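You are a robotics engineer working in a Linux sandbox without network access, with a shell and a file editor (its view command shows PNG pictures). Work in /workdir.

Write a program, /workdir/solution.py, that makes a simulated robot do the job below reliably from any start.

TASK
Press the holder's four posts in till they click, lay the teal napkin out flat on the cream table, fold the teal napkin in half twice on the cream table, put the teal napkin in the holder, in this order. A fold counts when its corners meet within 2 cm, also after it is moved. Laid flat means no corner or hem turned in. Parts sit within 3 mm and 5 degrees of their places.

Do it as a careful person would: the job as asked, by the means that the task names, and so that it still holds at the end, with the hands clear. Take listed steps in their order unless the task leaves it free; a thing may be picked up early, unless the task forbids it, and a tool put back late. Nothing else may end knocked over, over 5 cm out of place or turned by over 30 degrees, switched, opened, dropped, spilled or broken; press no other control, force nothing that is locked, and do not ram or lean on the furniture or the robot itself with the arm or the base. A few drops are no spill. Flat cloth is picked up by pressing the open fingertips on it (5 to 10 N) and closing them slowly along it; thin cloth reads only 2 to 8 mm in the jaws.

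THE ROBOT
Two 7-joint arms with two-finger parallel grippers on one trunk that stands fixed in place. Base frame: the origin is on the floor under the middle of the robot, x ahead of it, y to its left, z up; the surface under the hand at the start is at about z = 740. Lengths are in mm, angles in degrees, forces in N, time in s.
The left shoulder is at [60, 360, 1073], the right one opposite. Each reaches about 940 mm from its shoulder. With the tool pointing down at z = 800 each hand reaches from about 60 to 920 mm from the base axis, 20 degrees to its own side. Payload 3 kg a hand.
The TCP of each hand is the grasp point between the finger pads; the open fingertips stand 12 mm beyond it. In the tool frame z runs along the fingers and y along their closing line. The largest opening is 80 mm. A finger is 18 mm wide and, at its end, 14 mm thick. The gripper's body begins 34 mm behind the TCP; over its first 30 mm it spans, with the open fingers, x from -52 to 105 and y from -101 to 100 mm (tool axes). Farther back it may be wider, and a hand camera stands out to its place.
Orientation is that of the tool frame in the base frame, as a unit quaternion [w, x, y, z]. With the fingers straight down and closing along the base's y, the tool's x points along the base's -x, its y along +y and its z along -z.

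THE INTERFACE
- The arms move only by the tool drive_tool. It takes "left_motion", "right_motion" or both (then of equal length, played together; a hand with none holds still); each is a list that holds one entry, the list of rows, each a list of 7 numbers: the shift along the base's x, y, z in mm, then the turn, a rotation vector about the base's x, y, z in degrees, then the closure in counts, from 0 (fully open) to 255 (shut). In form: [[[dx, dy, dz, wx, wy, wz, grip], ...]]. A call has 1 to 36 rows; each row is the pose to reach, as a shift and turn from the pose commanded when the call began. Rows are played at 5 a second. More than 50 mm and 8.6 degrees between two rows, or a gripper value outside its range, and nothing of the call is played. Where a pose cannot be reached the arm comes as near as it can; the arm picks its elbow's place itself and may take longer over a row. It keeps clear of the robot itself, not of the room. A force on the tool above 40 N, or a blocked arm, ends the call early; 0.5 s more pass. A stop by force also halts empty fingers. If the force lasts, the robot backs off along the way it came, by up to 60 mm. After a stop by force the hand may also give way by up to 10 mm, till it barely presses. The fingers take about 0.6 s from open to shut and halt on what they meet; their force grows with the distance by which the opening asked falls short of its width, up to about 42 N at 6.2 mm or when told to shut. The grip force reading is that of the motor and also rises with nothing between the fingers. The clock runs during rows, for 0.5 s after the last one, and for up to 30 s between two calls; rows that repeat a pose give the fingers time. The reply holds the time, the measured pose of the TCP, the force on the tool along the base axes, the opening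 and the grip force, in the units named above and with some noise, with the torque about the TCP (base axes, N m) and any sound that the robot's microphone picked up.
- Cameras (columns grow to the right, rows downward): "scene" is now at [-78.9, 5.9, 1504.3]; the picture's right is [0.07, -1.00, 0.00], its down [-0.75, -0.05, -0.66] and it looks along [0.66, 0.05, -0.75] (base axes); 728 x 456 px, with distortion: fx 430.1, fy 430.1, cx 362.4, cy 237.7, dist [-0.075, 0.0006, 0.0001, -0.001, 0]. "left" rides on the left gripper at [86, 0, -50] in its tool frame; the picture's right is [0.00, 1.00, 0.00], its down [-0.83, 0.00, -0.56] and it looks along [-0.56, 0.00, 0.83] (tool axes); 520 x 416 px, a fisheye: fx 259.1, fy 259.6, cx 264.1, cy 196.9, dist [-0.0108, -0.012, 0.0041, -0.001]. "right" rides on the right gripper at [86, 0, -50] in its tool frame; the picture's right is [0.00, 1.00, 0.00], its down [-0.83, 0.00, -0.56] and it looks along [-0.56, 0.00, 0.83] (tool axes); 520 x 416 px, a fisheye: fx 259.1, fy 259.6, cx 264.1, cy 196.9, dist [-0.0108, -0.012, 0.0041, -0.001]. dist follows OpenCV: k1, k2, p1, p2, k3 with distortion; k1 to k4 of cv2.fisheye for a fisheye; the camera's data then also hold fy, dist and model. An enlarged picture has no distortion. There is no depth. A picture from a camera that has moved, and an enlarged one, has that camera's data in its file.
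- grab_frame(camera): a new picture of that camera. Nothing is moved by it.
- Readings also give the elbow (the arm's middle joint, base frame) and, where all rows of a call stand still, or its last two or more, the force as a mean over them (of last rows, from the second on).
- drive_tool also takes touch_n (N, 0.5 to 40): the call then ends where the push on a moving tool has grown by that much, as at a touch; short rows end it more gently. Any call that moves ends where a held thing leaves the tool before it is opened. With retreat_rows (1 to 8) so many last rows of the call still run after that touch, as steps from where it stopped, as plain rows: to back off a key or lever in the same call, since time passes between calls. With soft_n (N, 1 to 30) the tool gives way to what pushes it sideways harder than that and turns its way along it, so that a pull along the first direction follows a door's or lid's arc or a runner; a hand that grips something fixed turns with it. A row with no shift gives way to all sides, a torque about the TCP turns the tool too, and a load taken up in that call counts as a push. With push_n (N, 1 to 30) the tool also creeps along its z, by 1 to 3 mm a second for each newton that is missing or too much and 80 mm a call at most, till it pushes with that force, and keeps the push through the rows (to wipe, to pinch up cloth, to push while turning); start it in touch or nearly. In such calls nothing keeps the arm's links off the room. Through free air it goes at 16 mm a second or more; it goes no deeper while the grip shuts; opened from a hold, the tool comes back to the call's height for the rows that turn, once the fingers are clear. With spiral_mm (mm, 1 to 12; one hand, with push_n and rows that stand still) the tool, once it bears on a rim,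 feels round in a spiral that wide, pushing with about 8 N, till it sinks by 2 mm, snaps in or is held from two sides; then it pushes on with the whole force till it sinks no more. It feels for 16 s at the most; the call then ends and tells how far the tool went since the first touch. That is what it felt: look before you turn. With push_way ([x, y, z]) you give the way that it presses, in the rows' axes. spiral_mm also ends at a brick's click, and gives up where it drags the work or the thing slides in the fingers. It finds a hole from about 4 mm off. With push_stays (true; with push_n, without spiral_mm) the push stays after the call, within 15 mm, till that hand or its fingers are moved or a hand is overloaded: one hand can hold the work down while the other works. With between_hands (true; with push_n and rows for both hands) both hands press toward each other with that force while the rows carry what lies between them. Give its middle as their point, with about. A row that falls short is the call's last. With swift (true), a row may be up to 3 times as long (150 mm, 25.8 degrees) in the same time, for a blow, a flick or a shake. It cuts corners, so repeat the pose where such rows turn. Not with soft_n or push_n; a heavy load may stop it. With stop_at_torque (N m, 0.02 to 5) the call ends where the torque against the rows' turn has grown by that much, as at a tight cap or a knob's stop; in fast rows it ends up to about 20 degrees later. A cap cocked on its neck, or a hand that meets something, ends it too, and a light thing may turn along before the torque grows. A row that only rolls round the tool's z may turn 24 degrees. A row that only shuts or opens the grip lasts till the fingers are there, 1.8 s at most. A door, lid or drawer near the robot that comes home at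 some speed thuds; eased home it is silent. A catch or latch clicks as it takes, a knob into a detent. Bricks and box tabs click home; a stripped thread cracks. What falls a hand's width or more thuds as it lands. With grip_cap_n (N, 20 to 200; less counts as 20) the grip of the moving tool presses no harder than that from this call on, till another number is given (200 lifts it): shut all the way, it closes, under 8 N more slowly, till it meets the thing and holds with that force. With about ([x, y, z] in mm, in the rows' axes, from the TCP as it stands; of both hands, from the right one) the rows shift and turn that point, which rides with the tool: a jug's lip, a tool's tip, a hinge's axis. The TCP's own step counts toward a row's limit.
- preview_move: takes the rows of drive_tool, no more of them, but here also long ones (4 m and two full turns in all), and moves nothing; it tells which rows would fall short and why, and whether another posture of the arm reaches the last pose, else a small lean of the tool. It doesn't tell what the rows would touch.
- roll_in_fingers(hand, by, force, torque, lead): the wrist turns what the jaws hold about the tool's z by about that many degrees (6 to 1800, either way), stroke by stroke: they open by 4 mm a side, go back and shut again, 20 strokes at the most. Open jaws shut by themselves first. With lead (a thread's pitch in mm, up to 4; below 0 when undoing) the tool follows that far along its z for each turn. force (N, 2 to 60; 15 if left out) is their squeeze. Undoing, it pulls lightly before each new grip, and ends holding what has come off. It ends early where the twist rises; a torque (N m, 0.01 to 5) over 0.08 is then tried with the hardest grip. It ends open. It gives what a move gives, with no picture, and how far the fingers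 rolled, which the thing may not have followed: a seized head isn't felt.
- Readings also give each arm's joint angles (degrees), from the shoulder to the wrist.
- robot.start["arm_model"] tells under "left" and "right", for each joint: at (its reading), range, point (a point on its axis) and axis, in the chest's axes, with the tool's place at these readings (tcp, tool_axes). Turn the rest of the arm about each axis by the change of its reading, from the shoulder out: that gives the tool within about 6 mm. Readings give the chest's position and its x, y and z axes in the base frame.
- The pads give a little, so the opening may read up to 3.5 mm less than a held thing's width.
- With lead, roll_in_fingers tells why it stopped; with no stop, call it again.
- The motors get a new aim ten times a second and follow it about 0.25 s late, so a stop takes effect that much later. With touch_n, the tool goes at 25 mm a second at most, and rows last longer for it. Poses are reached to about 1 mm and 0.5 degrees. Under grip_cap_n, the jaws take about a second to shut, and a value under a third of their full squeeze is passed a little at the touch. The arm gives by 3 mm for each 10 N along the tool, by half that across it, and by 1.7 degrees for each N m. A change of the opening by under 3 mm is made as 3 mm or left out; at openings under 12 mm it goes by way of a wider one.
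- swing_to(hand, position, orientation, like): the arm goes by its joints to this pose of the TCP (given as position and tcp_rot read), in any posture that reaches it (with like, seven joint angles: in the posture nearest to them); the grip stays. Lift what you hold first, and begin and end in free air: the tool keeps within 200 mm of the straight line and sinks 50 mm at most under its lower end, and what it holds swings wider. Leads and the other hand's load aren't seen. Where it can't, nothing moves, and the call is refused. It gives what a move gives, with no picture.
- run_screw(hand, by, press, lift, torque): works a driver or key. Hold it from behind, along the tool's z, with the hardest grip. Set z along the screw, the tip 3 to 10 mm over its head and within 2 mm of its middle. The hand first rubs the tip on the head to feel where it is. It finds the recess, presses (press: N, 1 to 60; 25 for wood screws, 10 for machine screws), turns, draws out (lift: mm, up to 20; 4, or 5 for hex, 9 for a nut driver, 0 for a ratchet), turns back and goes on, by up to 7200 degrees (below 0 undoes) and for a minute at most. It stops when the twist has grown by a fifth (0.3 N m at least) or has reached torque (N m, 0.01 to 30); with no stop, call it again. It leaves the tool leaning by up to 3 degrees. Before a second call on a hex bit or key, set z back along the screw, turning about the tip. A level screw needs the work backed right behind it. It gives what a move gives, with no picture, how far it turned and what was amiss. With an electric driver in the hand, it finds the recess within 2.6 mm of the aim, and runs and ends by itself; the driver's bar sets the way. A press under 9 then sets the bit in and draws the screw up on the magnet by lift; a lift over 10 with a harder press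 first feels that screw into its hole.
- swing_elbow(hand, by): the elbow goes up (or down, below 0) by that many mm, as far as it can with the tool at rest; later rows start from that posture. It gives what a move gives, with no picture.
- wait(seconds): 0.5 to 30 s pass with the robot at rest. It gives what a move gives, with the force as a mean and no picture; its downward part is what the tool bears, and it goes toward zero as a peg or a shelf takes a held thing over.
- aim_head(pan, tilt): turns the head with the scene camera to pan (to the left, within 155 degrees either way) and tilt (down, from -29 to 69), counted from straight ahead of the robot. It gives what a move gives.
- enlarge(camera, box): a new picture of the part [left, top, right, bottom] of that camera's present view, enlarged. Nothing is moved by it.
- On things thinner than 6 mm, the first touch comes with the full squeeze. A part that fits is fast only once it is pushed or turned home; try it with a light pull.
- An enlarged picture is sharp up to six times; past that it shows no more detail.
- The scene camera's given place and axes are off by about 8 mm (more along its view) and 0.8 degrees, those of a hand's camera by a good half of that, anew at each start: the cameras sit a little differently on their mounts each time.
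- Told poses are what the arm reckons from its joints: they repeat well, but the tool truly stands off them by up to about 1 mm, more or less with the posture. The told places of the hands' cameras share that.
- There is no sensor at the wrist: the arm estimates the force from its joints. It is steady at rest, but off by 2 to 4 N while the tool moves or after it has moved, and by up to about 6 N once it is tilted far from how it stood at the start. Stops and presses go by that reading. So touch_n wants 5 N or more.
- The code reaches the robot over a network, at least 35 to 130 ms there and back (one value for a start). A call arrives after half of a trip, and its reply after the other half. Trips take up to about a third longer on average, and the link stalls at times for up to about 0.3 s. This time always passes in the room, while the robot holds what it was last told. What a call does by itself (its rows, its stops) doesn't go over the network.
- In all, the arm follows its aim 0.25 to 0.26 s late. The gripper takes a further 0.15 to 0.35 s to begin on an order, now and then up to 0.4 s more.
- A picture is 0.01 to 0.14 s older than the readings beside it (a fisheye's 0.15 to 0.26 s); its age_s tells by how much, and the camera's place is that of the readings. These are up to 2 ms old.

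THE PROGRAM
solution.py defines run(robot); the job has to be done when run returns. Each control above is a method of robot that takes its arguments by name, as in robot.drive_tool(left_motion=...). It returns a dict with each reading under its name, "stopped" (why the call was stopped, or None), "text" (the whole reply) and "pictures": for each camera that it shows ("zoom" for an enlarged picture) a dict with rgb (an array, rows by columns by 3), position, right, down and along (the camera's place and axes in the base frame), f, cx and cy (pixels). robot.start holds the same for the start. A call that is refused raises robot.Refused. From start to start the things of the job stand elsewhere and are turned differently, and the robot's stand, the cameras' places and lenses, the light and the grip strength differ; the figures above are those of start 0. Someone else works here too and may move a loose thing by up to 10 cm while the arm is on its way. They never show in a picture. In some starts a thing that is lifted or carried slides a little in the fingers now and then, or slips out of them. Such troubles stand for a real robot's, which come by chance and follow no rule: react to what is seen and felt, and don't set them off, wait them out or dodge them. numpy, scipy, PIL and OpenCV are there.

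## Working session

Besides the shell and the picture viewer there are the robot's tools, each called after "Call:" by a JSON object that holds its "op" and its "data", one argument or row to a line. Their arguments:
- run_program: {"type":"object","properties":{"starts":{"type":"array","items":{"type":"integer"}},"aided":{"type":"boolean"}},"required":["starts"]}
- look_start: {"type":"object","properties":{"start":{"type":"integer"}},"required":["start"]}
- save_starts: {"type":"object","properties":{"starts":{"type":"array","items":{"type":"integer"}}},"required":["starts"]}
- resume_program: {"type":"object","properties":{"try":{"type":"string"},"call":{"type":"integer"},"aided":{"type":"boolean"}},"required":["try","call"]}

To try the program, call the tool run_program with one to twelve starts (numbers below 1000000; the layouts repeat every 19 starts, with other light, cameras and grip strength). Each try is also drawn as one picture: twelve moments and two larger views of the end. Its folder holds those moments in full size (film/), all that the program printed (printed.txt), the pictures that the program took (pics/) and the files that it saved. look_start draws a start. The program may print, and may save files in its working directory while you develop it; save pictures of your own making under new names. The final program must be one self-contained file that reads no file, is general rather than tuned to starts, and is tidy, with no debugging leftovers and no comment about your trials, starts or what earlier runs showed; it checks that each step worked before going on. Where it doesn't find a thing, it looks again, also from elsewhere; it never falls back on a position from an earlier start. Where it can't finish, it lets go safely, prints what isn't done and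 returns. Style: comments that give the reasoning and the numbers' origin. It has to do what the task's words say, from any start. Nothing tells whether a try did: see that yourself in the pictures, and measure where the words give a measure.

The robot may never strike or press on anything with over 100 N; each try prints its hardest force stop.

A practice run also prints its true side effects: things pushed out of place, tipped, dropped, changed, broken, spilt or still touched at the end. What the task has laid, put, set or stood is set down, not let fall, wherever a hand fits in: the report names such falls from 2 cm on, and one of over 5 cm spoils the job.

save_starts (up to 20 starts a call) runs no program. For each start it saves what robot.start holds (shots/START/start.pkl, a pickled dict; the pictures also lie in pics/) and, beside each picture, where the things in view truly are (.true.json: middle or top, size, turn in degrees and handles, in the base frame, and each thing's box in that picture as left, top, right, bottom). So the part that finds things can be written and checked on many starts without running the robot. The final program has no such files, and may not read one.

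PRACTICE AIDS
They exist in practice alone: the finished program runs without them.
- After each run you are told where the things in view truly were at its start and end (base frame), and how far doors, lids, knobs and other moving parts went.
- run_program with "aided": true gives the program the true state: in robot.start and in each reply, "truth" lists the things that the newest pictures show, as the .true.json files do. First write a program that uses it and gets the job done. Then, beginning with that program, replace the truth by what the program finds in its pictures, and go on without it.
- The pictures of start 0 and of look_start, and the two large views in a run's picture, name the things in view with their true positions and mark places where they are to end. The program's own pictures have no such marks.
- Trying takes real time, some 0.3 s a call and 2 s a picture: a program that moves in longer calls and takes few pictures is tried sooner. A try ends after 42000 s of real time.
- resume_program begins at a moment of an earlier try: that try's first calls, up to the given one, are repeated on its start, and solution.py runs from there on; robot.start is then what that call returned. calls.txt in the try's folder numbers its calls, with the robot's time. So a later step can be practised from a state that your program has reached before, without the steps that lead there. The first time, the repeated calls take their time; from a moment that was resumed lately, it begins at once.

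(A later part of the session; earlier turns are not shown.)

```bash
cd /workdir && sed -n 250,480p src/g_napkin.py; cat src/h_main.py; cat src/zdev.py; cat src/z47.py
```

```text
            if hands.carry(down[1:2], 150, rest=4) and hands.carry(down[2:], 150) and grip == "hem":
                hands.iron_out()
                return True
        hands.let_go()
        return True

    # -- folding --

    def take_edge(self, outline, facing, length, pinch_at, route):
        """Takes up the edge that faces about that way by its ends, if a route then leads on; True if both hands hold."""
        out, reach = outline.side(facing)
        along = {hand: SIDE[hand] * np.sign(out[0]) * left_of(-out) for hand in HANDS}
        pinches = {hand: pinch_at(outline.box[:2] + reach * out - length / 2 * along[hand], -out, along[hand]) for hand in HANDS}
        poses = self.hands.plan(pinches, route)
        sights = poses and self.sight(outline, pinches, poses)
        if not sights:
            log("  no edge", poses, {h: self.hands.stances(h, p) for h, p in pinches.items()})  # DEV
            return False
        return self.take(shifted(poses, sights[1]),
                         {hand: level_grid(pinch.corner[0] + sights[1][hand], -out, along[hand], (4, 20), (8, 34))
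                          for hand, pinch in pinches.items() if pinch.step})

    def take(self, poses, patches):
        """Pinches, and lets go again unless all hold and each hand sees its patch of table bared of every layer."""
        hands = self.hands
        held = hands.pinch(poses)
        probe(hands, "held")  # DEV
        for hand, patch in patches.items():
            left_behind = teal_in(self.room.look(hand), self.room.cream[hand], patch).mean()
            log("  left behind", hand, round(left_behind, 2))  # DEV
            held = held and left_behind < 1.3
        if not held:
            hands.shift(-18 * UP, speed=40)
            hands.let_go()
        return held

    def arc(self, hold, hem, ahead, foot):
        """The last quarter of a fold, up to 30 mm over the lower half, which lies `ahead` of its hem.

        The fingertips end `foot` short of that hem, and keep inside the circle that would draw the cloth taut.
        """
        marks = [[NAPKIN / 2, 4] + (NAPKIN / 2 - foot - slack) * heading(turn)
                 for turn, slack in ((102, 26), (119, 26), (135, 22), (151, 12), (164, 10))] + [(foot + 1, 30)]
        return [hold.poses(hem + s * ahead, TOUCH_Z + z, wrap(angle_of(ahead), 180)) for s, z in marks]

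    def fold_over(self, way, hem, ahead, foot, spans):
        """Goes that way and on along the arc; True if the hands still hold at its end.

        The hands' cameras see where the lower half's corners have come to lie, and the arc is set by that.
        They are to end {hand: span} to each side of the middle between the hands.
        """
        hands, hold = self.hands, Hold(self.hands.poses())
        for part, speed in ((slice(0, 3), 140), (slice(3, 4), 100)):
            if not hands.carry(way + self.arc(hold, hem, ahead, foot)[part], speed, rest=2):
                return False
            way, line, middles = [], np.sign(ahead[0]) * left_of(ahead), {}
            for hand in HANDS:
                view, out = self.room.look(hand), SIDE[hand] * line
                found = find_corner(view, self.room.cream[hand], hem + spans[hand] * out, ahead, -out, 50.0)
                keep(self.room, "arc", view, hand); log("  lying", hand, found and ((found[0] - spans[hand] * out - hem) @ np.array([ahead, line]).T, near_truth(self.rig, found[0], ahead, -out)))  # DEV
                if found is not None:
                    middles[hand] = found[0] - spans[hand] * out
            if len(middles) == 2:
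                # The ends are a span apart along the line, so what they differ by square to it is the hem's turn.
                ahead = unit(ahead - line * ((middles["left"] - middles["right"]) @ ahead) / sum(spans.values()))
            hem = np.mean(list(middles.values()), 0) if middles else hem
        return hands.carry(self.arc(hold, hem, ahead, foot)[4:], 70)

    def fold_first(self, outline):
        """Lifts the napkin by its near hem, lays its lower half down aslant, and comes back over that.

        Aslant, because the hands can't stand behind each other as close as the second fold would need.
        """
        hands, ahead, foot = self.hands, heading(SLANT), HEM_INSET + 3 + LIP
        hem, hang = self.spot - NAPKIN / 4 * ahead, NAPKIN - HEM_INSET
        # The lower hem is drawn along the table for 100 mm before more of the cloth comes down, so it trails.
        # More than half is laid down; rolling that back keeps the upper half taut.
        marks = ((-50, hang - 28), (25, hang - 72), (NAPKIN / 2 + 38, hang - NAPKIN / 2 - 58))

        def lead(hold):
            return next((s for s in (-140, -120, -100) if hold.poses(hem + s * ahead, TOUCH_Z + hang + 35, SLANT)), -80)

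        def run_up(hold):
            return [hold.poses(hem + s * ahead, TOUCH_Z + z, SLANT) for s, z in ((lead(hold), hang + 8), *marks)]

        def lift(hold):
            return hold.lift_way(hem + lead(hold) * ahead, TOUCH_Z + hang + 35, SLANT)

        def route(hold):    # the cameras have to be on the side of the lower hem
            return max(map(abs, hold.yaws.values())) < 45 and lift(hold) + run_up(hold) + self.arc(hold, hem, ahead, foot)

        if self.take_edge(outline, 180, NAPKIN, hem_pinch, route):
            if hands.carry(lift(Hold(hands.poses())), 180):
                hands.untwist()
                hands.draw_taut(Hold(hands.poses()).gap + 40, 3.0)
                probe(hands, "hang")  # DEV
                if self.fold_over(run_up(Hold(hands.poses())), hem, ahead, foot, dict.fromkeys(HANDS, NAPKIN / 2)):
                    return hands.iron_out()
            hands.let_go()

    def fold_second(self, outline):
        """Lifts the strip by its middle, so that it hangs doubled, and lays it down.

        An end of two layers could only be taken by a deep loop, which would leave its corners creased.
        The left fingers stand on their edges on the lower layer's lip; the upper one rises with that.
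        """
        hands, ahead = self.hands, outline.side(0)[0]
        line, angle = left_of(ahead), angle_of(ahead)
        rim = outline.box[:2] + outline.width / 2 * line
        pinches = {"left": Pinch(rim - (RIM_IN + 9) * line, angle + 90, RIM_JAWS, tilts=(RIM_TILT,), tilt=RIM_TILT),
                   "right": Pinch(rim - 172 * line, angle + 90, RIM_JAWS, tilts=(0, 6, 12, -6))}

        def lift(hold):
            return hold.lift_way(self.spot - 100 * ahead, TOUCH_Z + LAYS["crease"][1] + 35, angle)

        def route(hold):
            return heading(hold.yaws["left"] + hold.angle) @ line < 0 and lift(hold) + self.lay_way(hold, self.spot, ahead, "crease")

        poses = hands.plan(pinches, route)
        sights = poses and self.sight(outline, pinches, poses)
        if not sights:
            log("  no middle", poses)  # DEV
            return
        views, shifts = sights

        def edge(hand, guess, inward):
            return find_edge(views[hand], self.room.cream[hand], guess, inward)

        # Each camera sees both ends; they face each other, so their errors cancel.
        ends = [[edge(hand, outline.box[:2] - way * NAPKIN / 2 * ahead, way * ahead) for way in (1, -1)] for hand in HANDS]
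        along = [(near - far) / 2 for near, far in ends if None not in (near, far)] or [shifts["left"] @ ahead]
        across = edge("left", rim, -line)
        rim += np.mean(along) * ahead + (shifts["left"] @ line if across is None else -across) * line
        heel = poses["left"].p + poses["left"].rot @ [FINGER[0] / 2, 0, TIP]
        C = corners(self.rig); log("  middle", ends, across, shifts["left"] @ np.array([ahead, line]).T, C is not None and ((C[:, :2] - rim) @ np.array([ahead, line]).T).round().astype(int).tolist())  # DEV
        if self.take(shifted(poses, dict.fromkeys(HANDS, rim - RIM_IN * line - heel[:2])),
                     {"left": level_grid(rim, -line, ahead, (10, 22), (-8, 8))}):
            hold = Hold(hands.poses())
            down = self.lay_way(hold, self.spot, ahead, "crease")
            if hands.carry(lift(hold) + down[:1], 120, rest=4):
                probe(hands, "hang")  # DEV
                hands.carry(down[1:], 90)
                probe(hands, "down")  # DEV
            hands.let_go()

    def strip_misfit(self, outline):
        """About how far the corners are from meeting: each half sticks out by half of it."""
        return max(abs(outline.length - 367), 2 * abs(outline.width - 189), 400 * (0.945 - outline.fill))

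    def square_misfit(self, outline):
        return max(2 * abs(outline.length - 192), abs(outline.width - 180), 400 * (0.945 - outline.fill))

    # -- into the holder --

    def fetch_holder(self, outline):
        """Slides the holder to where both hands reach it, just to the right of the folded napkin."""
        room = self.room
        room.slide_holder(np.array([580.0, outline.points[:, 1].min() - 155, 90 * round(room.holder[2] / 90)]), 10.0, 10.0)

    def load(self, outline):
        """Takes the folded napkin by its far edge, which is the second crease, and lays it down between the posts."""
        hands, holder = self.hands, self.room.holder
        angle, hang = wrap(holder[2], 90), NAPKIN / 2 - EDGE_LOOP
        # The corners pass 15 mm over the posts; at the end the hands' bodies are just over them.
        marks = ((-95, hang + 70), (-100, hang + 8), (-60, hang - 15), (-10, 75), (30, 36), (NAPKIN / 4 - EDGE_LOOP, 22))

        def route(hold):
            lay = [hold.poses(holder[:2] + s * heading(angle), HOLDER_Z + TIP + z, angle) for s, z in marks]
            high = HOLDER_Z + TIP + marks[0][1]
            over = hold.lift_way(holder[:2] + marks[0][0] * heading(angle), high, angle)
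            return [poses and {h: pose.at_height(high) for h, pose in poses.items()} for poses in over] + lay[1:]

        if self.take_edge(outline, SLANT + 90, NAPKIN / 2, edge_pinch, route):
            way = route(Hold(hands.poses()))
            if hands.carry(way[:5], 130, rest=4):
                probe(hands, "hang")  # DEV
                hands.carry(way[5:], 70)
            probe(hands, "down")  # DEV
            hands.let_go()

    def is_loaded(self, outline):
        own = own_places(outline.points, self.room.holder)
        return np.abs(own).max() < 125 and outline.length < 205 and outline.width > 145 and outline.fill > 0.88

    def halve(self, outline, fold, misfit):
        """Makes a fold and checks it; returns the folded napkin's outline, or None if it has come out wrong."""
        area = outline.area
        for _ in range(3):
            fold(outline)
            probe(self.hands, "after")  # DEV
            outline = self.see(fold.__name__)
            gaps(self.rig, fold.__name__, heading(SLANT + 90)); top_view(self, outline, fold.__name__)  # DEV
            if outline.area < 0.92 * area:     # else it has not been got hold of
                break
        log(" misfit", round(misfit(outline)))  # DEV
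        return outline if misfit(outline) < PASSABLE else None

    def put_in_holder(self, outline):
        """True once the folded napkin is seen to lie between the posts."""
        for _ in range(3):
            self.fetch_holder(outline)
            outline = self.see("fetched")
            if self.square_misfit(outline) > ASKEW:
                break
            self.load(outline)
            probe(self.hands, "after")  # DEV
            outline = self.see("loaded", HOLDER_Z + 6)
            gaps(self.rig, "loaded", heading(0)); top_view(self, outline, "loaded")  # DEV
            if self.is_loaded(outline):
                return True
        return False

    def run(self):
        """Where a step has failed its check, it all begins again with laying the napkin flat."""
        for _ in range(5):
            self.clear_lane()
            outline = self.halve(self.lay_flat(), self.fold_first, self.strip_misfit)
            outline = outline and self.halve(outline, self.fold_second, self.square_misfit)
            if outline and self.put_in_holder(outline):
                return
            outline = self.see()
            if self.room.level_at(outline.middle) > TABLE_Z:
                self.hands.heap_aside(outline, [])
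        raise Trouble("the napkin is not folded and in the holder")
# ---- The job ----

def run(robot):
    room = Room(robot)
    left_to_do = ["posts pressed in", "napkin laid flat, folded twice and put in the holder"]
    try:
        if not (room.survey() or room.survey()):
            raise Trouble("the holder's holes could not be made out")
        Posts(room).run()
        left_to_do.pop(0)
        log("posts done", room.rig.now["time_s"])  # DEV
        Napkin(room).run()
        left_to_do.pop(0)
    except Trouble as trouble:
        print(f"Not done: {'; '.join(left_to_do)} ({trouble}).")
    if room.home is not None:
        room.slide_holder(room.home)
    room.park()
    Napkin(room).see("end", HOLDER_Z + 6)  # DEV
SAVED=[]
def nap(rig):
    t=rig.now.get('truth') or []; t=t['things'] if isinstance(t,dict) else t
    return next((x for x in t if x['name']=='teal napkin'),None)
def corners(rig):
    n=nap(rig); return None if n is None else np.array(n['own_corners'])
def keep(room,tag,v,camera='scene'):
    SAVED.append(dict(tag=tag,camera=camera,picture=dict(v.picture,rgb=cv2.imencode('.jpg',v.rgb,[cv2.IMWRITE_JPEG_QUALITY,95,cv2.IMWRITE_JPEG_SAMPLING_FACTOR,cv2.IMWRITE_JPEG_SAMPLING_FACTOR_444])[1]),t=room.rig.now['time_s'],mount=room.rig.mount[camera],cream=room.cream[camera],truth=nap(room.rig),table=room.table,holder=room.holder,block=room.block))
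def dump_state(room):
    pickle.dump(dict(mount=room.rig.mount,cream=room.cream,table=room.table,holder=room.holder,block=room.block,home=room.home,lane=room.lane,seated=room.seated),open('state.pkl','wb'))
def restore(room):
    import base64
    s=pickle.loads(base64.b64decode(STATE)); room.rig.mount.update(s.pop('mount')); room.__dict__.update(s); dump_state(room)
def told(rig):
    n=nap(rig)
    if n is None: return ''
    C=np.array(n['own_corners']); d=lambda i,j: round(dist(C[i],C[j]))
    return f"| open {n['lies_open']} top {n['top_z']:.0f} hems {d(0,1)} {d(1,2)} {d(2,3)} {d(3,0)} diag {d(0,2)} {d(1,3)} z {C[:,2].astype(int)}"
def centring(rig,poses,ahead,offset):
    C=corners(rig)
    if C is None: return ''
    C=C[:,:2]; s=C@ahead; lo,hi=C[s<s.mean()],C[s>=s.mean()]; a=left_of(ahead); out=[]
    for h,p in poses.items():
        f=lambda S: np.interp(p.p[:2]@a,*zip(*sorted((c@a,c@ahead) for c in S))) if np.ptp(S@a)>100 else (S@ahead).mean()
        out.append(round(float(p.p[:2]@ahead-(f(lo)+f(hi))/2),1))
    return out,'border ok' if (C[0]-C.mean(0))@offset>0 else 'BORDER WRONG'
HOLDERS=np.array([[604, -82], [653, -169], [452, -187], [489, -148], [570, -197], [602, -277], [557, -118], [490, -12], [662, -166], [627, -216], [660, -147], [669, -214], [530, -87], [694, -195], [519, -75], [468, -175], [546, -122], [789, -148], [729, -228]])
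def K(room): return int(np.argmin(np.linalg.norm(HOLDERS-room.home[:2],axis=1)))
def corner_truth(rig,view,place):
    C=corners(rig)
    if C is None: return ''
    k=int(np.argmin(np.linalg.norm(C[:,:2]-place,axis=1))); out=unit(C[k,:2]-C[:,:2].mean(0))
    return f"c{k} out {(C[k,:2]-place)@out:.0f} z {C[k,2]-740:.0f}"
def near_truth(rig,place,ahead,across):
    C=corners(rig)
    if C is None: return ''
    return [(k,round((c[:2]-place)@ahead),round((c[:2]-place)@across)) for k,c in enumerate(C) if dist(c[:2],place)<45 and c[2]<770]
def probe(H,tag):
    rig=H.rig
    if 'truth' not in rig.now: return
    for h in H.pinches: keep(H.room,tag,rig.look(h),h)
    C=corners(rig)
    if C is None: return
    hold=Hold(H.poses()); F=np.array([at(heading(hold.angle),0),at(heading(hold.angle+90),0),UP]); h=next(iter(H.pinches))
    log('  @'+tag,round(hold.gap),[rig.width(h) for h in H.pinches],[(F@(c-rig.pose(h).p)).round().astype(int).tolist() for c in C])
def gaps(rig,tag,ahead):
    rig.look('scene'); C=corners(rig)
    if C is None: return
    F=np.array([at(ahead,0),at(left_of(ahead),0),UP]); base=C[np.argmin(C[:,2])]
    log('  #'+tag,'max',round(max(dist(a,b) for a in C for b in C)),[(F@(c-base)).round().astype(int).tolist() for c in C])
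def top_view(n,outline,tag):
    room=n.room; h='right'; yaw=bearing(h,outline.box[:2])
    room.travel(h,Pose(at(outline.box[:2]-10*heading(yaw),1000),yaw,-12*heading(yaw)) if dist(outline.box[:2],SHOULDER[h][:2])<650 else Pose(at(outline.box[:2]-20*heading(yaw),1000),yaw),rest=1)
    keep(room,'top_'+tag,room.look(h),h); room.park()
def hv(n,tag):
    rig=n.rig; v=n.room.look_from(HEAD_AIMS[0]); P=[p.p for p in n.hands.poses().values()]
    pts=[p+[0,s*90,0] for p in P for s in (1,-1)]+[at(p+[dx,s*90,0],740) for p in P for s in (1,-1) for dx in (-60,60)]
    keep(n.room,tag,rig.enlarge(v,pts)); C=corners(rig); m=np.mean(P,0)
    log(tag,[rig.width(h) for h in n.hands.pinches],(C-m).round().astype(int).tolist(),'t',rig.now['time_s'])
def up(n,o,x=600,facing=180):
    H=n.hands; mid=np.array([x,n.room.lane])
    lift=lambda hold: hold.lift_way(mid,TOUCH_Z+420)
    assert n.take_edge(o,facing,NAPKIN,hem_pinch,lambda hold: max(map(abs,hold.yaws.values()))<45 and lift(hold))
    H.carry(lift(Hold(H.poses())),180); H.untwist(); H.draw_taut(Hold(H.poses()).gap+40,6.0)
def path(n,marks,speed,x=600,rest=1):
    hold=Hold(n.hands.poses()); return n.hands.carry([hold.poses(np.array([x+s,n.room.lane]),TOUCH_Z+z) for s,z in marks],speed,rest=rest)
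def shake(n,offs):
    r=n.rig.play({h:[(p.moved([dx,0,dz]),0.0) for dx,dz in offs+[(0,0)]] for h,p in n.hands.poses().items()},swift=True)
    hv(n,'swing'); n.rig.wait(2.5); hv(n,'rest')
def crease(n,hand,place,inward,jaws):
    H=n.hands
    P={hand:Pinch(place+(jaws/2-6)*inward,angle_of(inward)+90,jaws,jaws/2*inward,step=LAYER)}
    poses=H.plan(P,lambda hold:[hold.poses(hold.middle,860)])
    if not poses: return log('no plan',hand)
    H.hover(P,poses); H.pinch(poses); H.shift(-17*UP,speed=50); H.let_go(); n.room.park()
def rows_at(n,marks,x0=600,way=-1):
    hold=Hold(n.hands.poses()); return [hold.poses(np.array([x0+way*s,n.room.lane]),TOUCH_Z+z) for s,z in marks]
def land(n,tag,fast,slow,way=-1):
    H=n.hands; rig=n.rig
    H.carry(rows_at(n,[(60,300),(fast or slow)[0]],way=way),200,rest=8)
    rig.look('scene'); C=corners(rig); m=np.mean([p.p for p in H.poses().values()],0); log(' hang',(C-m).round().astype(int).tolist())
    if fast:
        R=rows_at(n,fast[1:],way=way); rig.wait(0.5); t=rig.now['time_s']; rig.play({h:[(r[h],0.0) for r in R] for h in HANDS},swift=True)
        log(' swift took',round(rig.now['time_s']-t,2),'for',len(R),[dist(rig.pose(h).p,R[-1][h].p) for h in HANDS])
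    if slow: H.carry(rows_at(n,slow,way=way),160,rest=2)
    v=rig.look('scene'); C=corners(rig); low=C[np.argsort(C[:,2])[:2]]; low=low[np.argsort(-low[:,1])]
    v=rig.enlarge(v,[c+[a,b,0] for c in low for a in (-70,70) for b in (-60,60)]); keep(n.room,tag,v)
    out=[]
    for c,s in zip(low,(1,-1)):
        o=unit([-way,s]); f=find_tip(v,n.room.cream['scene'],c[:2],o); out.append((c.round().astype(int).tolist(),f and (round((c[:2]-f[0])@o),f[1])))
    log(tag,out,[rig.width(h) for h in HANDS])

def tow(n,x,by):
    P={h:Pose([x,n.room.lane+SIDE[h]*140,TOUCH_Z+12]) for h in HANDS}; H=n.hands
    n.rig.go({h:p.at_height(900) for h,p in P.items()},opening=0.0); H.descend(P); H.press(5.0,HANDS)
    n.rig.go({h:n.rig.pose(h).moved([by,0,0]) for h in HANDS},speed=30,push_n=5.0,push_way=STRAIGHT_DOWN); H.shift(40*UP,HANDS); n.room.park()
def dog_ear(n):
    rig=n.rig; H=n.hands; rig.look('scene'); C=corners(rig); c=C[1,:2]; i=unit(C[:,:2].mean(0)-c)
    P=lambda s,z: Pose(at(c+s*i,TOUCH_Z+z),-45)
    n.room.travel('left',P(-30,40),opening=0.0); rig.follow({'left':[P(-30,6),P(18,6),P(18,3)]},speed=30); H.press(7.0,['left']); H.shift(40*UP,['left'])
    rig.look('scene'); log('ear',C[1],corners(rig)[1])
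def glide(n,way,gap=260,jaws=60.0,turn=0):
    """way: [(x,y,angle)] of the hold"""
    H=n.hands; rig=n.rig
    P=lambda w,z: {h:Pose(at(placed((0,SIDE[h]*gap/2),w),z[h] if isinstance(z,dict) else z),w[2]-SIDE[h]*turn) for h in HANDS}
    rig.go(P(way[0],900),opening=jaws); H.descend(P(way[0],TOUCH_Z+10)); H.press(5.0,HANDS)
    for a,b in zip(way,way[1:]):
        z={h:rig.pose(h).p[2] for h in HANDS}; W=[P(w,z) for w in np.linspace(a,b,9)[1:]]
        r=rig.follow({h:[w[h] for w in W] for h in HANDS},speed=45,push_n=5.0,push_way=STRAIGHT_DOWN,rest=2)
        rig.look('scene'); log(' glide',b,[rig.force(h) for h in HANDS],[rig.pose(h) for h in HANDS],corners(rig).astype(int).tolist())
    H.shift(40*UP,HANDS); n.room.park()
def gp(n,tag,a=None):
    rig=n.rig; rig.look('scene'); C=corners(rig); a=heading(SLANT+90) if a is None else a
    F=np.array([at(a,0),at(left_of(a),0),UP]); log('  ##'+tag,'max',round(max(dist(a,b) for a in C for b in C)),[(F@(c-at(C[0],740))).round().astype(int).tolist() for c in C],'t',rig.now['time_s'])
def dab(n,hand,place,along,jaws=70.0,force=6.0,tow=None):
    rig=n.rig; H=n.hands; yaw=bearing(hand,place)+wrap(angle_of(along)+90-bearing(hand,place),180); p=Pose(at(place,TOUCH_Z+30),yaw)
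    n.room.travel(hand,p,opening=jaws); rig.go({hand:p.at_height(TOUCH_Z+8)},speed=25); H.press(force,[hand])
    if tow is not None: rig.go({hand:rig.pose(hand).moved(at(tow,0))},speed=30,push_n=force,push_way=STRAIGHT_DOWN,rest=2)
    H.shift(40*UP,[hand])
def frame(o):
    a,da=o.side(SLANT+90); l,dl=o.side(SLANT+180); return a,l,o.box[:2]+da*a+dl*l,2*da,2*dl
```

```bash
cd /workdir && cat src/c_room.py; cat src/e_shape.py
```

```text
# ---- The work place ----

PARK = {"left": Pose([430.0, 380.0, 1250.0]), "right": Pose([430.0, -330.0, 1250.0])}  # out of the head's view
PARK_JOINTS = (0, -33, 0, 124, 0, 89, 0)
HEAD_AIMS = ((8, 44), (20, 52), (-8, 52), (8, 36))     # the first takes in the whole table
TRAVEL_Z = 890.0    # a carried post's foot then clears the other posts and the crumpled napkin (about 830)
POST_JAWS = 32.0    # leaves 9 mm a side round a post
HOLDER_GRIP_Z = 792.0   # the TCP at a seated post: the hand's body is then 13 mm over the others
# The hand's body with its camera, and the wrist above it (tool axes), from the robot's description.
HAND_BODY = np.array([[x, y, z] for x, y in ((-40, -101), (-52, 0), (-40, 101), (40, 101), (110, 25), (110, -25), (40, -101))
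                      for z in (-34, -100)] + [[-55, 0, -200], [55, 0, -200], [0, 55, -200], [0, -55, -200]], float)
HAND_BOXES = [((-40, -101, -100), (40, 101, -34)), ((-52, -30, -100), (110, 30, -34))]    # the same as two boxes


class Room:
    """What is known of the table and the rigid things on it, and safe ways round them."""

    def __init__(self, robot):
        self.rig = Rig(robot)
        self.cream = {}
        self.table = self.holder = self.block = None
        self.seated = set()     # the holder's holes that have their posts
        self.in_block = []      # the block's seats that may hold a post
        self.lane = 0.0         # the y along which the napkin is worked
        self.home = None        # where the holder stood before it was slid anywhere

    # -- moving --

    def wall_gap(self, pose):
        """How far the hand stays inside the table's edges at the walls, and 5 mm off the counter on its right."""
        own = own_places(pose.p + HAND_BODY @ pose.rot.T, self.table)
        return min(*(np.array(TABLE_SIZE) / 2 - own.max(0)), TABLE_SIZE[1] / 2 + COUNTER_GAP - 5 + own[:, 1].min())

    def leeway(self, pose, jaws):
        """How far hand and fingers stay from the standing posts and from the holder's and the block's rims.

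        These all rise from the table, so where a pose is clear, the way straight down to it is clear too.
        """
        posts = [*placed(HOLES, self.holder)[list(self.seated)], *placed(SEATS, self.block)[list(set(self.in_block))]]
        balls = [(*post, z, BALL_RADIUS) for post in posts
                 for z in np.linspace(HOLDER_Z, POST_FOOT_Z + POST_LENGTH - BALL_RADIUS, 7)]
        # The rims count from 4 mm under their tops, so that fingers may stand on those.
        boxes = placed(rectangle(HOLDER_SIDE, HOLDER_SIDE), self.holder), placed(rectangle(*BLOCK_SIZE), self.block)
        rims = np.vstack([np.linspace(box, np.roll(box, 1, 0), 30).reshape(-1, 2) for box in boxes])
        balls = np.vstack(balls + [np.c_[rims, np.tile([HOLDER_Z - 4, 0.0], (len(rims), 1))]])
        own = (balls[:, :3] - pose.p) @ pose.rot
        span = np.array([FINGER[0] / 2, jaws / 2 + FINGER[1] + 1])
        return min(np.min(np.linalg.norm(own - np.clip(own, low, high), axis=1) - balls[:, 3])
                   for low, high in HAND_BOXES + [(at(-span, -34), at(span, TIP))])

    def clear(self, hand, pose, jaws):
        """Whether a hand may stand there: within reach, its body off walls and table, and 3 mm off the rigid things."""
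        return (reaches(hand, pose) and self.wall_gap(pose) > 0 and min(pose.p[2] + HAND_BODY @ pose.rot[2]) > TABLE_Z + 12
                and (pose.p[2] > TRAVEL_Z or self.leeway(pose, jaws) > 3))

    def pose_at(self, hand, p, prefer=None, turns=range(-180, 181, 5), tilts=(0,), spare=0.0):
        """A pose at p that reach and walls allow, turned and tilted as little as may be; or None."""
        prefer = bearing(hand, p) if prefer is None else prefer
        for tilt in tilts:
            poses = [tilted(p, prefer + turn, tilt) for turn in turns]
            poses = [pose for pose in poses if reaches(hand, pose, spare) and self.wall_gap(pose) > -10]
            if poses:
                return min(poses, key=lambda pose: abs(pose.yaw - prefer) - 4 * min(self.wall_gap(pose), 10))
        return None

    def travel(self, hand, goal, height=TRAVEL_Z, **options):
        """Up, across and down to a pose. False if the hand was stopped or fell short."""
        start = self.rig.pose(hand)
        way = [goal]
        if goal.p[2] < height:
            way.insert(0, goal.at_height(height))
        if start.p[2] < height - 3:
            way.insert(0, start.at_height(height))
        if dist(start.p[:2], goal.p[:2]) < 25 and abs(start.yaw - goal.yaw) < 10:
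            way = [goal]
        reply = self.rig.follow({hand: way}, **options)
        self.mind_elbow(hand)
        return not reply["stopped"] and dist(self.rig.pose(hand).p, goal.p) < 8

    def mind_elbow(self, hand):
        """Untwists the left arm when its elbow, some 70 mm thick, strays toward the wall."""
        if hand == "left" and self.rig.now["left_elbow"][1] > self.table[1] + TABLE_SIZE[1] / 2 - 115:
            self.untwist(0.0)

    def untwist(self, inward):
        """Swivels the left elbow to so many degrees inward of its arm's upright plane."""
        pose, joints = self.rig.pose("left"), list(self.rig.now["left_joint angles"])
        joints[0], joints[2] = -bearing("left", pose.p) - inward, inward
        j = self.rig.now["left_joint angles"][2]  # DEV
        self.rig.swing("left", pose, joints)
        log("      untwist", j, self.rig.now["left_joint angles"][2])  # DEV

    def park(self, hands=HANDS):
        """Takes the hands out of the head's view; by the joints, which also resets the elbows."""
        away = {h: self.rig.pose(h) for h in hands if dist(self.rig.pose(h).p, PARK[h].p) > 10}
        # Such a swing may sink by 50 mm.
        low = {h: pose.at_height(TRAVEL_Z + 55) for h, pose in away.items() if pose.p[2] < TRAVEL_Z + 50}
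        if low:
            self.rig.go(low)
        for hand in away:
            self.rig.swing(hand, PARK[hand], PARK_JOINTS)

    def settle(self, hand, goal):
        """Takes out the millimetre or two by which a long move ends off its goal."""
        for _ in range(3):
            if dist(self.rig.pose(hand).p, goal.p) > 0.5:
                self.rig.go({hand: goal}, rest=1)

    # -- looking --

    def look_from(self, aim):
        """The head's view with that pan and tilt."""
        if dist(self.rig.now["head pan, tilt"], aim) > 1:
            self.rig.note(self.rig.robot.aim_head(pan=aim[0], tilt=aim[1]))
        return self.look("scene")

    def look_closely(self, outline):
        """An enlarged view from the head of that outline on the table."""
        return self.rig.enlarge(self.look("scene"), [at(p, TABLE_Z) for p in outline])

    def look(self, camera):
        view = self.rig.look(camera)
        if camera not in self.cream:
            # Before the table is found: the part ahead of the robot that any table it works at covers.
            area = (placed(rectangle(450, 750), (675, 75, 0)) if self.table is None
                    else placed(rectangle(*TABLE_SIZE), self.table))
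            self.cream[camera] = cream_of(view, area)
        return view

    def find_things(self):
        """Table, holder and block from the head's camera, turning the head if one is missing."""
        for aim in HEAD_AIMS:
            view, cream = self.look_from(aim), self.cream["scene"]
            table = find_table(view, cream)
            holder = None if table is None else find_holder(view, cream, table)
            block = None if holder is None else find_block(view, cream, table, holder)
            if block is not None:
                self.table, self.holder, self.block = table, holder, block
                return view
        raise Trouble("the table, the holder or the posts' block was not found")

    def survey(self):
        """Finds the things, and the cameras' mount errors from the holder's holes seen from several sides."""
        self.park()
        scene = self.find_things()
        sightings = []

        def sight(camera, view):
            holder = find_holder(view, self.cream[camera], self.table)
            if holder is not None:
                holder[2] = self.holder[2] + wrap(holder[2] - self.holder[2], 90)
                if dist(holder[:2], self.holder[:2]) < 60:
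                    sightings.extend((camera, view.picture, k, view.project(at(place, HOLDER_Z)))
                                     for k, place in holes_in(view, holder).items())

        sight("scene", self.rig.enlarge(scene, [at(p, HOLDER_Z) for p in placed(rectangle(400, 400), self.holder)]))
        for hand in HANDS:
            away = heading(bearing(hand, self.holder))
            short = max(0.0, dist(self.holder[:2], SHOULDER[hand][:2]) - 720)
            spot = self.holder[:2] - away * short
            spot[1] = max(spot[1], self.table[1] - TABLE_SIZE[1] / 2 + 150)
            for turn, z in ((40, 950), (-35, 1000), (-115, 1000)):
                self.travel(hand, Pose(at(spot, z), angle_of(away) + turn * SIDE[hand], away * min(short / 8, 15)), rest=1)
                sight(hand, self.look(hand))
            self.park([hand])
        if min(sum(s[0] == camera for s in sightings) for camera in self.rig.mount) < 3:
            return False
        mounts, holder = fit_mounts(sightings, self.holder)
        self.rig.mount.update(mounts)
        self.find_things()
        if dist(holder[:2], self.holder[:2]) < 8:
            self.holder = holder
        return True

    def refind_holder(self, post=None):
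        """The holder's pose anew from the head. Its holes keep their numbers, or go by a post's (number, place)."""
        self.park()
        for aim, loaded in itertools.product(HEAD_AIMS, (False, True)):
            holder = find_holder(self.look_from(aim), self.cream["scene"], self.table, loaded)
            if holder is not None:
                angle = self.holder[2]
                if post and min(dist(hole, post[1]) for hole in placed(HOLES, holder)) < 15:
                    angle += wrap(angle_of(post[1] - holder[:2]) - angle_of(HOLES[post[0]]) - angle)
                self.holder = np.r_[holder[:2], angle + wrap(holder[2] - angle, 90)]
                return
        raise Trouble("the holder is no longer to be seen")

    def refind_block(self):
        """The block's pose anew from the head, unless the closer look before still agrees with that."""
        self.park()
        block = find_block(self.look_from(HEAD_AIMS[0]), self.cream["scene"], self.table, self.holder)
        if block is not None and dist(block[:2], self.block[:2]) > 18:
            self.block = np.r_[block[:2], self.block[2] + wrap(block[2] - self.block[2], 180)]

    def grip_post(self, hand, pose, foot_z):
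        """Shuts the jaws on the upright post near that pose, after a last look; False if it isn't there."""
        self.travel(hand, pose.at_height(foot_z + POST_LENGTH + 47), opening=POST_JAWS, rest=1)
        place, score = find_upright_post(self.look(hand), self.cream[hand], pose.p, foot_z, 16.0)
        if score < POST_SEEN:
            return False
        pose = Pose(at(place, pose.p[2]), pose.yaw, pose.lean)
        above = pose.at_height(foot_z + POST_LENGTH + TIP + 6)
        self.rig.go({hand: above})
        self.settle(hand, above)
        self.rig.go({hand: pose}, touch_n=8)
        if self.rig.pose(hand).p[2] < above.p[2] - 15:     # past the post's top, so it is between the fingers
            self.settle(hand, pose)
            self.rig.set_jaws([hand], 0.0, rows=2)
        log("  grip", hand, pose, "w", self.rig.width(hand), "t", self.rig.now["time_s"])  # DEV
        if not self.holds_post(hand):
            self.let_go_post(hand)
        return self.holds_post(hand)

    def holds_post(self, hand):
        return abs(self.rig.width(hand) - 2 * POST_RADIUS) < 3.0

    def let_go_post(self, hand):
        self.rig.set_jaws([hand], POST_JAWS, rows=3)
        self.rig.go({hand: self.rig.pose(hand).at_height(TRAVEL_Z)}, speed=150)

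    def slide_holder(self, goal, near=10.0, square=5.0):
        """Slides the holder by a seated post to within `near` mm and `square` degrees of a pose."""
        self.refind_holder()
        for _ in range(6 if len(self.seated) > 1 else 2):     # by one post it can hardly be turned
            self.home = self.holder if self.home is None else self.home
            log("  slide: holder", self.holder, "goal", goal, devtruth(self.rig, "napkin holder"), "t", self.rig.now["time_s"])  # DEV
            if dist(self.holder[:2], goal[:2]) < near and abs(self.holder[2] - goal[2]) < square:
                return True
            move = next(filter(None, (self.holder_move(hand, self.holder + part * (goal - self.holder))
                                      for part in (1.0, 0.5) for hand in HANDS[::-1])), None)
            if move is None:
                return False
            (hand, k, start, end), post = move, None
            if self.grip_post(hand, start, POST_FOOT_Z):
                self.rig.go({hand: end}, speed=60)
                log("    slid", start, end, self.rig.force(hand), self.rig.now[hand + "_ft_torque"])  # DEV
                post = (k, self.rig.pose(hand).p[:2]) if self.holds_post(hand) else None
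                self.let_go_post(hand)
            self.refind_holder(post)
        return False

    def holder_move(self, hand, goal):
        """(hand, a post's number, pose at that post, pose at its goal), or None.

        A round post turns in the jaws under about 0.25 N m, so the one is taken about which the
        table's friction has the least moment: in line with the shift, or off it to suit the turn.
        """
        shift, turn = goal[:2] - self.holder[:2], goal[2] - self.holder[2]
        spin = 103.0 ** 2 * math.radians(turn)      # friction acts 103 mm from such a square's middle on average

        def moment(k):
            arms = [placed(HOLES[k], pose) - pose[:2] for pose in (self.holder, goal)]
            return max(abs(spin - left_of(arm) @ shift) for arm in arms)

        for k in sorted(self.seated, key=moment):
            here, there = (at(placed(HOLES[k], pose), HOLDER_GRIP_Z) for pose in (self.holder, goal))
            for swing in sorted(range(-100, 101, 10), key=abs):
                yaw = bearing(hand, here) + swing - turn / 2
                ends = Pose(here, yaw), Pose(there, yaw + turn)
                if all(reaches(hand, pose, 5.0) and self.wall_gap(pose) > 5 for pose in ends):
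                    return (hand, k, *ends)
        return None

    def sight_block(self):
        """Takes the block's exact pose from close by, True if it could; if it has been moved, the head finds it again."""
        for _ in range(3):
            spot = at(self.block, 915.0)
            spot[1] = min(spot[1], self.table[1] + TABLE_SIZE[1] / 2 - 115)
            spot[:2] = within_reach("left", spot, 750.0)
            along = wrap(self.block[2], 180)
            pose = self.pose_at("left", spot, along, tilts=(0, -15))
            if pose is not None and self.travel("left", pose, rest=1):
                view, cream = self.look("left"), self.cream["left"]
                rough = find_block(view, cream, self.table, self.holder)
                if rough is not None:
                    rough[2] = self.block[2] + wrap(rough[2] - self.block[2], 180)
                    exact = refine_block(view, cream, rough)
                    near = dist(rough[:2], self.block[:2]) < 40
                    self.block = rough if exact is None else exact
                    if exact is not None and near:
                        return True
                    continue
            self.refind_block()
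        return False

    def level_at(self, p):
        """The height of what lies under a place: the holder's top or the table's."""
        outline = placed(rectangle(HOLDER_SIDE, HOLDER_SIDE), self.holder).astype(np.float32)
        return HOLDER_Z if cv2.pointPolygonTest(outline, (float(p[0]), float(p[1])), False) > 0 else TABLE_Z

    def bare_table(self):
        """A chart, and its cells of table that bear neither the block nor the napkin."""
        chart, view = Chart(self.table, np.array([360.0, 510.0]), 5.0), self.look("scene")
        teal = view.sample(chart.grid(TABLE_Z + 1), tints(view, self.cream["scene"]))[..., 0] < -0.15
        return chart, (chart.mask(placed(rectangle(*TABLE_SIZE), self.table)) & ~(teal & seen(view, chart.grid(TABLE_Z)))
                       & ~chart.mask(placed(rectangle(*BLOCK_SIZE), self.block)))

    def open_spot(self, radius):
        """A place that both hands reach, with bare table for up to that radius round it."""
        chart, bare = self.bare_table()
        bare &= ~chart.mask(placed(rectangle(HOLDER_SIDE, HOLDER_SIDE), self.holder))
        space, places = ndimage.distance_transform_edt(bare) * chart.step, chart.grid(0)[..., :2]
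        for hand in HANDS:
            span = np.linalg.norm(places - SHOULDER[hand][:2], axis=-1)
            space[(span > 740) | (span < 430)] = 0
        score = np.minimum(space, radius) - 0.02 * np.linalg.norm(places - self.holder[:2], axis=-1)
        return places[np.unravel_index(score.argmax(), score.shape)]


def within_reach(hand, p, radius):
    """The level place nearest to p that lies within that radius of the hand's shoulder."""
    out = np.asarray(p[:2]) - SHOULDER[hand][:2]
    return SHOULDER[hand][:2] + unit(out) * min(np.linalg.norm(out), radius)
# ---- Making out the napkin ----

NAPKIN = 372.0      # its side; pale lines part it into four by four cells
CELL = 84.0         # the teal of a cell
LINE = 9.0          # the pale line on two sides of each cell; so two hems have a pale border and two have none


class Tip:
    """A point of the outline: its place, the way out from it, its opening angle, and how far round it lies."""

    def __init__(self, place, out, opening, along):
        self.place, self.out, self.opening, self.along = place, out, opening, along
        self.true = False   # whether it is one of the napkin's own corners
        self.blunt = False  # whether a close look has shown it to be turned in
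    def __repr__(self): return f"{'C' if self.true else 't'}{self.place.astype(int)}"  # DEV


def teal_in(view, cream, grid):
    """Which points of a grid the view shows as teal: over about half of the napkin's own tint."""
    tint = view.sample(grid, tints(view, cream))[..., 0] * seen(view, grid)
    return tint < (min(-0.15, 0.45 * np.median(tint[tint < -0.15])) if np.any(tint < -0.15) else -0.15)


class Outline:
    """The napkin as one view shows it, taken to lie at one height."""

    def __init__(self, view, cream, table, level=TABLE_Z + 2):
        chart = self.chart = Chart(table, np.array([360.0, 510.0]), 1.5)
        self.view, self.cream, self.level = view, cream, level
        self.teal = teal_in(view, cream, chart.grid(level)) & chart.mask(placed(rectangle(*TABLE_SIZE), table))
        # Closing by 14 mm bridges the pale lines.
        size = 2 * round(7 / chart.step) + 1
        whole = cv2.morphologyEx(self.teal.astype(np.uint8), cv2.MORPH_CLOSE,
                                 cv2.getStructuringElement(cv2.MORPH_ELLIPSE, (size, size)))
        contours = cv2.findContours(whole, cv2.RETR_EXTERNAL, cv2.CHAIN_APPROX_NONE)[0]
        contour = max(contours, key=cv2.contourArea, default=np.zeros((1, 1, 2), np.int32))
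        self.area = cv2.contourArea(contour) * chart.step ** 2
        self.found = self.area > CELL ** 2
        if self.found:
            points = ndimage.gaussian_filter1d(chart.places(contour[:, 0]), 1.0, axis=0, mode="wrap")
            way = np.r_[0, np.cumsum(np.linalg.norm(np.roll(points, -1, 0) - points, axis=1))]
            marks = np.arange(0, way[-1], 2.0)
            self.points = np.transpose([np.interp(marks, way[:-1], column, period=way[-1]) for column in points.T])
            self.mask, self.girth = chart.mask(self.points), way[-1]
            self.middle = chart.places(np.argwhere(self.mask).mean(0)[::-1])
            self.tips = self.find_tips()
            self.mark_corners()
            middle, sides, angle = cv2.minAreaRect(self.points.astype(np.float32))
            self.box = np.array([*middle, wrap(angle + 90 * (sides[0] < sides[1]), 180)])    # along its length
            self.length, self.width = max(sides), min(sides)
            self.fill = self.area / np.prod(sides)

    def find_tips(self):
        """The outline's points, judged over 40 mm to each side."""
        back, ahead = np.roll(self.points, 20, 0) - self.points, np.roll(self.points, -20, 0) - self.points
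        back, ahead = (v / np.linalg.norm(v, axis=1, keepdims=True) for v in (back, ahead))
        turn = np.degrees(np.arctan2(ahead[:, 0] * back[:, 1] - ahead[:, 1] * back[:, 0], np.sum(ahead * back, 1)))
        opening = (turn * np.sign(cv2.contourArea(self.points.astype(np.float32), True))) % 360
        sharp = (opening == ndimage.minimum_filter1d(opening, 25, mode="wrap")) & (opening < 150)
        return [Tip(self.points[i], unit(-back[i] - ahead[i]), opening[i], 2.0 * i) for i in np.flatnonzero(sharp)]

    def mark_corners(self):
        """A true corner is the tip of a whole cell; a fold cuts its cells short."""
        labels = ndimage.label(ndimage.binary_erosion(self.teal & self.mask))[0]
        # Each patch as a share of a cell; the erosion takes 0.07 off it.
        shares = np.r_[0, np.bincount(labels.ravel())[1:]] * (self.chart.step / CELL) ** 2
        self.shares, self.cells = ndimage.maximum_filter((shares * (shares < 1.15))[labels], 9), -np.sort(-np.r_[shares, np.zeros(16)])
        for label in np.flatnonzero((shares > 0.55) & (shares < 1.25)):
            cell = self.chart.places(np.argwhere(labels == label)[:, ::-1]).astype(np.float32)
            box = cv2.minAreaRect(cell)
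            fill = len(cell) * self.chart.step ** 2 / np.prod(box[1])
            if fill < 0.72 or min(box[1]) < 0.7 * CELL or max(box[1]) > 1.2 * CELL:
                continue
            for tip in self.tips:
                for vertex in cv2.boxPoints(box):
                    out = unit(vertex - box[0])
                    if dist(vertex, tip.place) < 17 and tip.opening < 120 and out @ tip.out > 0.9:
                        tip.true, tip.out = True, out

    def wholeness(self, a, b):
        """The least share of a cell along the side from a to b: about 0.9 where that is a hem lying flat."""
        inward = unit(left_of(b - a))
        places = np.linspace(a, b, 9)[1::2] + 45 * np.sign(inward @ (self.middle - a)) * inward
        return ndimage.map_coordinates(self.shares, self.chart.cells(places).T[::-1], order=0).min()

    def corners(self):
        """The tips that lie outermost along the four diagonals of its box, each with that diagonal."""
        ways = [heading(self.box[2] + turn) for turn in (45, 135, 225, 315)]
        return [(max(self.tips, key=lambda tip: tip.place @ out), out) for out in ways]

    def depth(self, place):
        """How far inside the outline a place lies."""
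        return cv2.pointPolygonTest(self.points.astype(np.float32), (float(place[0]), float(place[1])), True)

    def side(self, angle):
        """The way out from the box's side that faces nearest to that angle, and how far out that side lies."""
        turn = 90 * round((angle - self.box[2]) / 90)
        return heading(self.box[2] + turn), (self.width if turn % 180 else self.length) / 2

    def shift_to(self, view, cream, place):
        """How far a closer view puts the cloth round that place from here, and how well the two then agree."""
        patch, wide = Chart(place, 90.0, 1.5), Chart(place, 111.0, 1.5)
        grid = patch.grid(self.level)
        close = (teal_in(view, cream, grid) - 0.5) * seen(view, grid)
        cells = self.chart.cells(wide.grid(0)).astype(np.float32)
        own = cv2.remap(self.teal.astype(np.float32), cells[..., 0], cells[..., 1], cv2.INTER_LINEAR) - 0.5
        _, best, _, cell = cv2.minMaxLoc(cv2.matchTemplate(own, close.astype(np.float32), cv2.TM_CCORR))
        return patch.origin - wide.places(cell), best / max(np.sum(close ** 2), 1.0)


def cloth_in(view, cream, grid):
    """Which points of a grid, in steps of 0.5 mm, show the napkin with its pale border."""
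    teal = teal_in(view, cream, grid)
    tint, gap = view.sample(grid, tints(view, cream))[..., 0], ndimage.distance_transform_edt(~teal) * 0.5
    table = ((gap > 14) & (gap < 26) & seen(view, grid)).astype(np.float32)
    # The border is bluer than the table beside it by 0.06 and more; in a shadow both are redder.
    beside = cv2.GaussianBlur(tint * table, (0, 0), 24) / np.maximum(cv2.GaussianBlur(table, (0, 0), 24), 1e-3)
    return ndimage.binary_opening(teal | (tint < beside - 0.04) & (gap < 12) & seen(view, grid), iterations=3)


def level_grid(origin, ahead, across, rows, columns):
    """Points on a lying cloth, in steps of 0.5 mm over those two ranges."""
    grid = origin + np.arange(*rows, 0.5)[:, None, None] * ahead + np.arange(*columns, 0.5)[:, None] * across
    return np.dstack([grid, np.full(grid.shape[:2], TABLE_Z + 2)])


def find_tip(view, cream, place, out):
    """The cloth's outermost point near a place, and its width 14 mm behind that; or None."""
    grid = level_grid(place, out, left_of(out), (-70, 70), (-70, 70))
    cloth = cloth_in(view, cream, grid)
    end = max(np.flatnonzero(cloth.sum(1) > 2), default=0)
    if not 28 <= end < len(cloth) - 1 or not cloth[end - 6].any():
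        return None
    return grid[end - 6][cloth[end - 6]].mean(0)[:2] + 3 * out, cloth[end - 28].sum() * 0.5


def edge_points(cloth, visible, lines):
    """(line, first point with cloth) for those lines of a grid on which bare table is seen before it."""
    lines = lines[lines < len(cloth)]
    first = cloth[lines].argmax(1)
    return np.c_[lines, first][(first > 20) & visible[lines, first - 20]]


def find_edge(view, cream, guess, inward):
    """How far inward of a guess the cloth's edge lies; or None."""
    grid = level_grid(guess, left_of(inward), inward, (-35, 35), (-45, 45))
    points = edge_points(cloth_in(view, cream, grid), seen(view, grid), np.arange(0, len(grid), 4))
    return np.median(points[:, 1]) / 2 - 45 if len(points) > 12 else None


def find_corner(view, cream, guess, ahead, across, reach, length=110.0):
    """Where a hem meets a side within `reach` of a guess, and the way that hem runs; or None.

    The cloth lies `ahead` of the hem and `across` from the side. So much of the hem's length is used.
    """
    grid = level_grid(guess, ahead, across, (-reach - 25, reach + 70), (-reach - 25, reach + length))
    cloth, visible = cloth_in(view, cream, grid), seen(view, grid)
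    hem = edge_points(cloth.T, visible.T, int(2 * (2 * reach + 25)) + np.arange(0, 120, 4))
    if len(hem) < 8:
        return None
    side = edge_points(cloth, visible, int(np.median(hem[:, 1])) + np.arange(24, 100, 4))
    if len(side) < 8:
        return None
    column = np.median(side[:, 1])
    hem = edge_points(cloth.T, visible.T, int(column) + np.arange(20, int(2 * length), 4))
    if len(hem) < 20:
        return None
    slope = stats.theilslopes(hem[:, 1], hem[:, 0])[0]
    row = np.median(hem[:, 1] - slope * (hem[:, 0] - column))
    column += slope * (np.median(side[:, 0]) - row)
    return grid[0, 0, :2] + (row * ahead + column * across) / 2, unit(across + slope * ahead)
```

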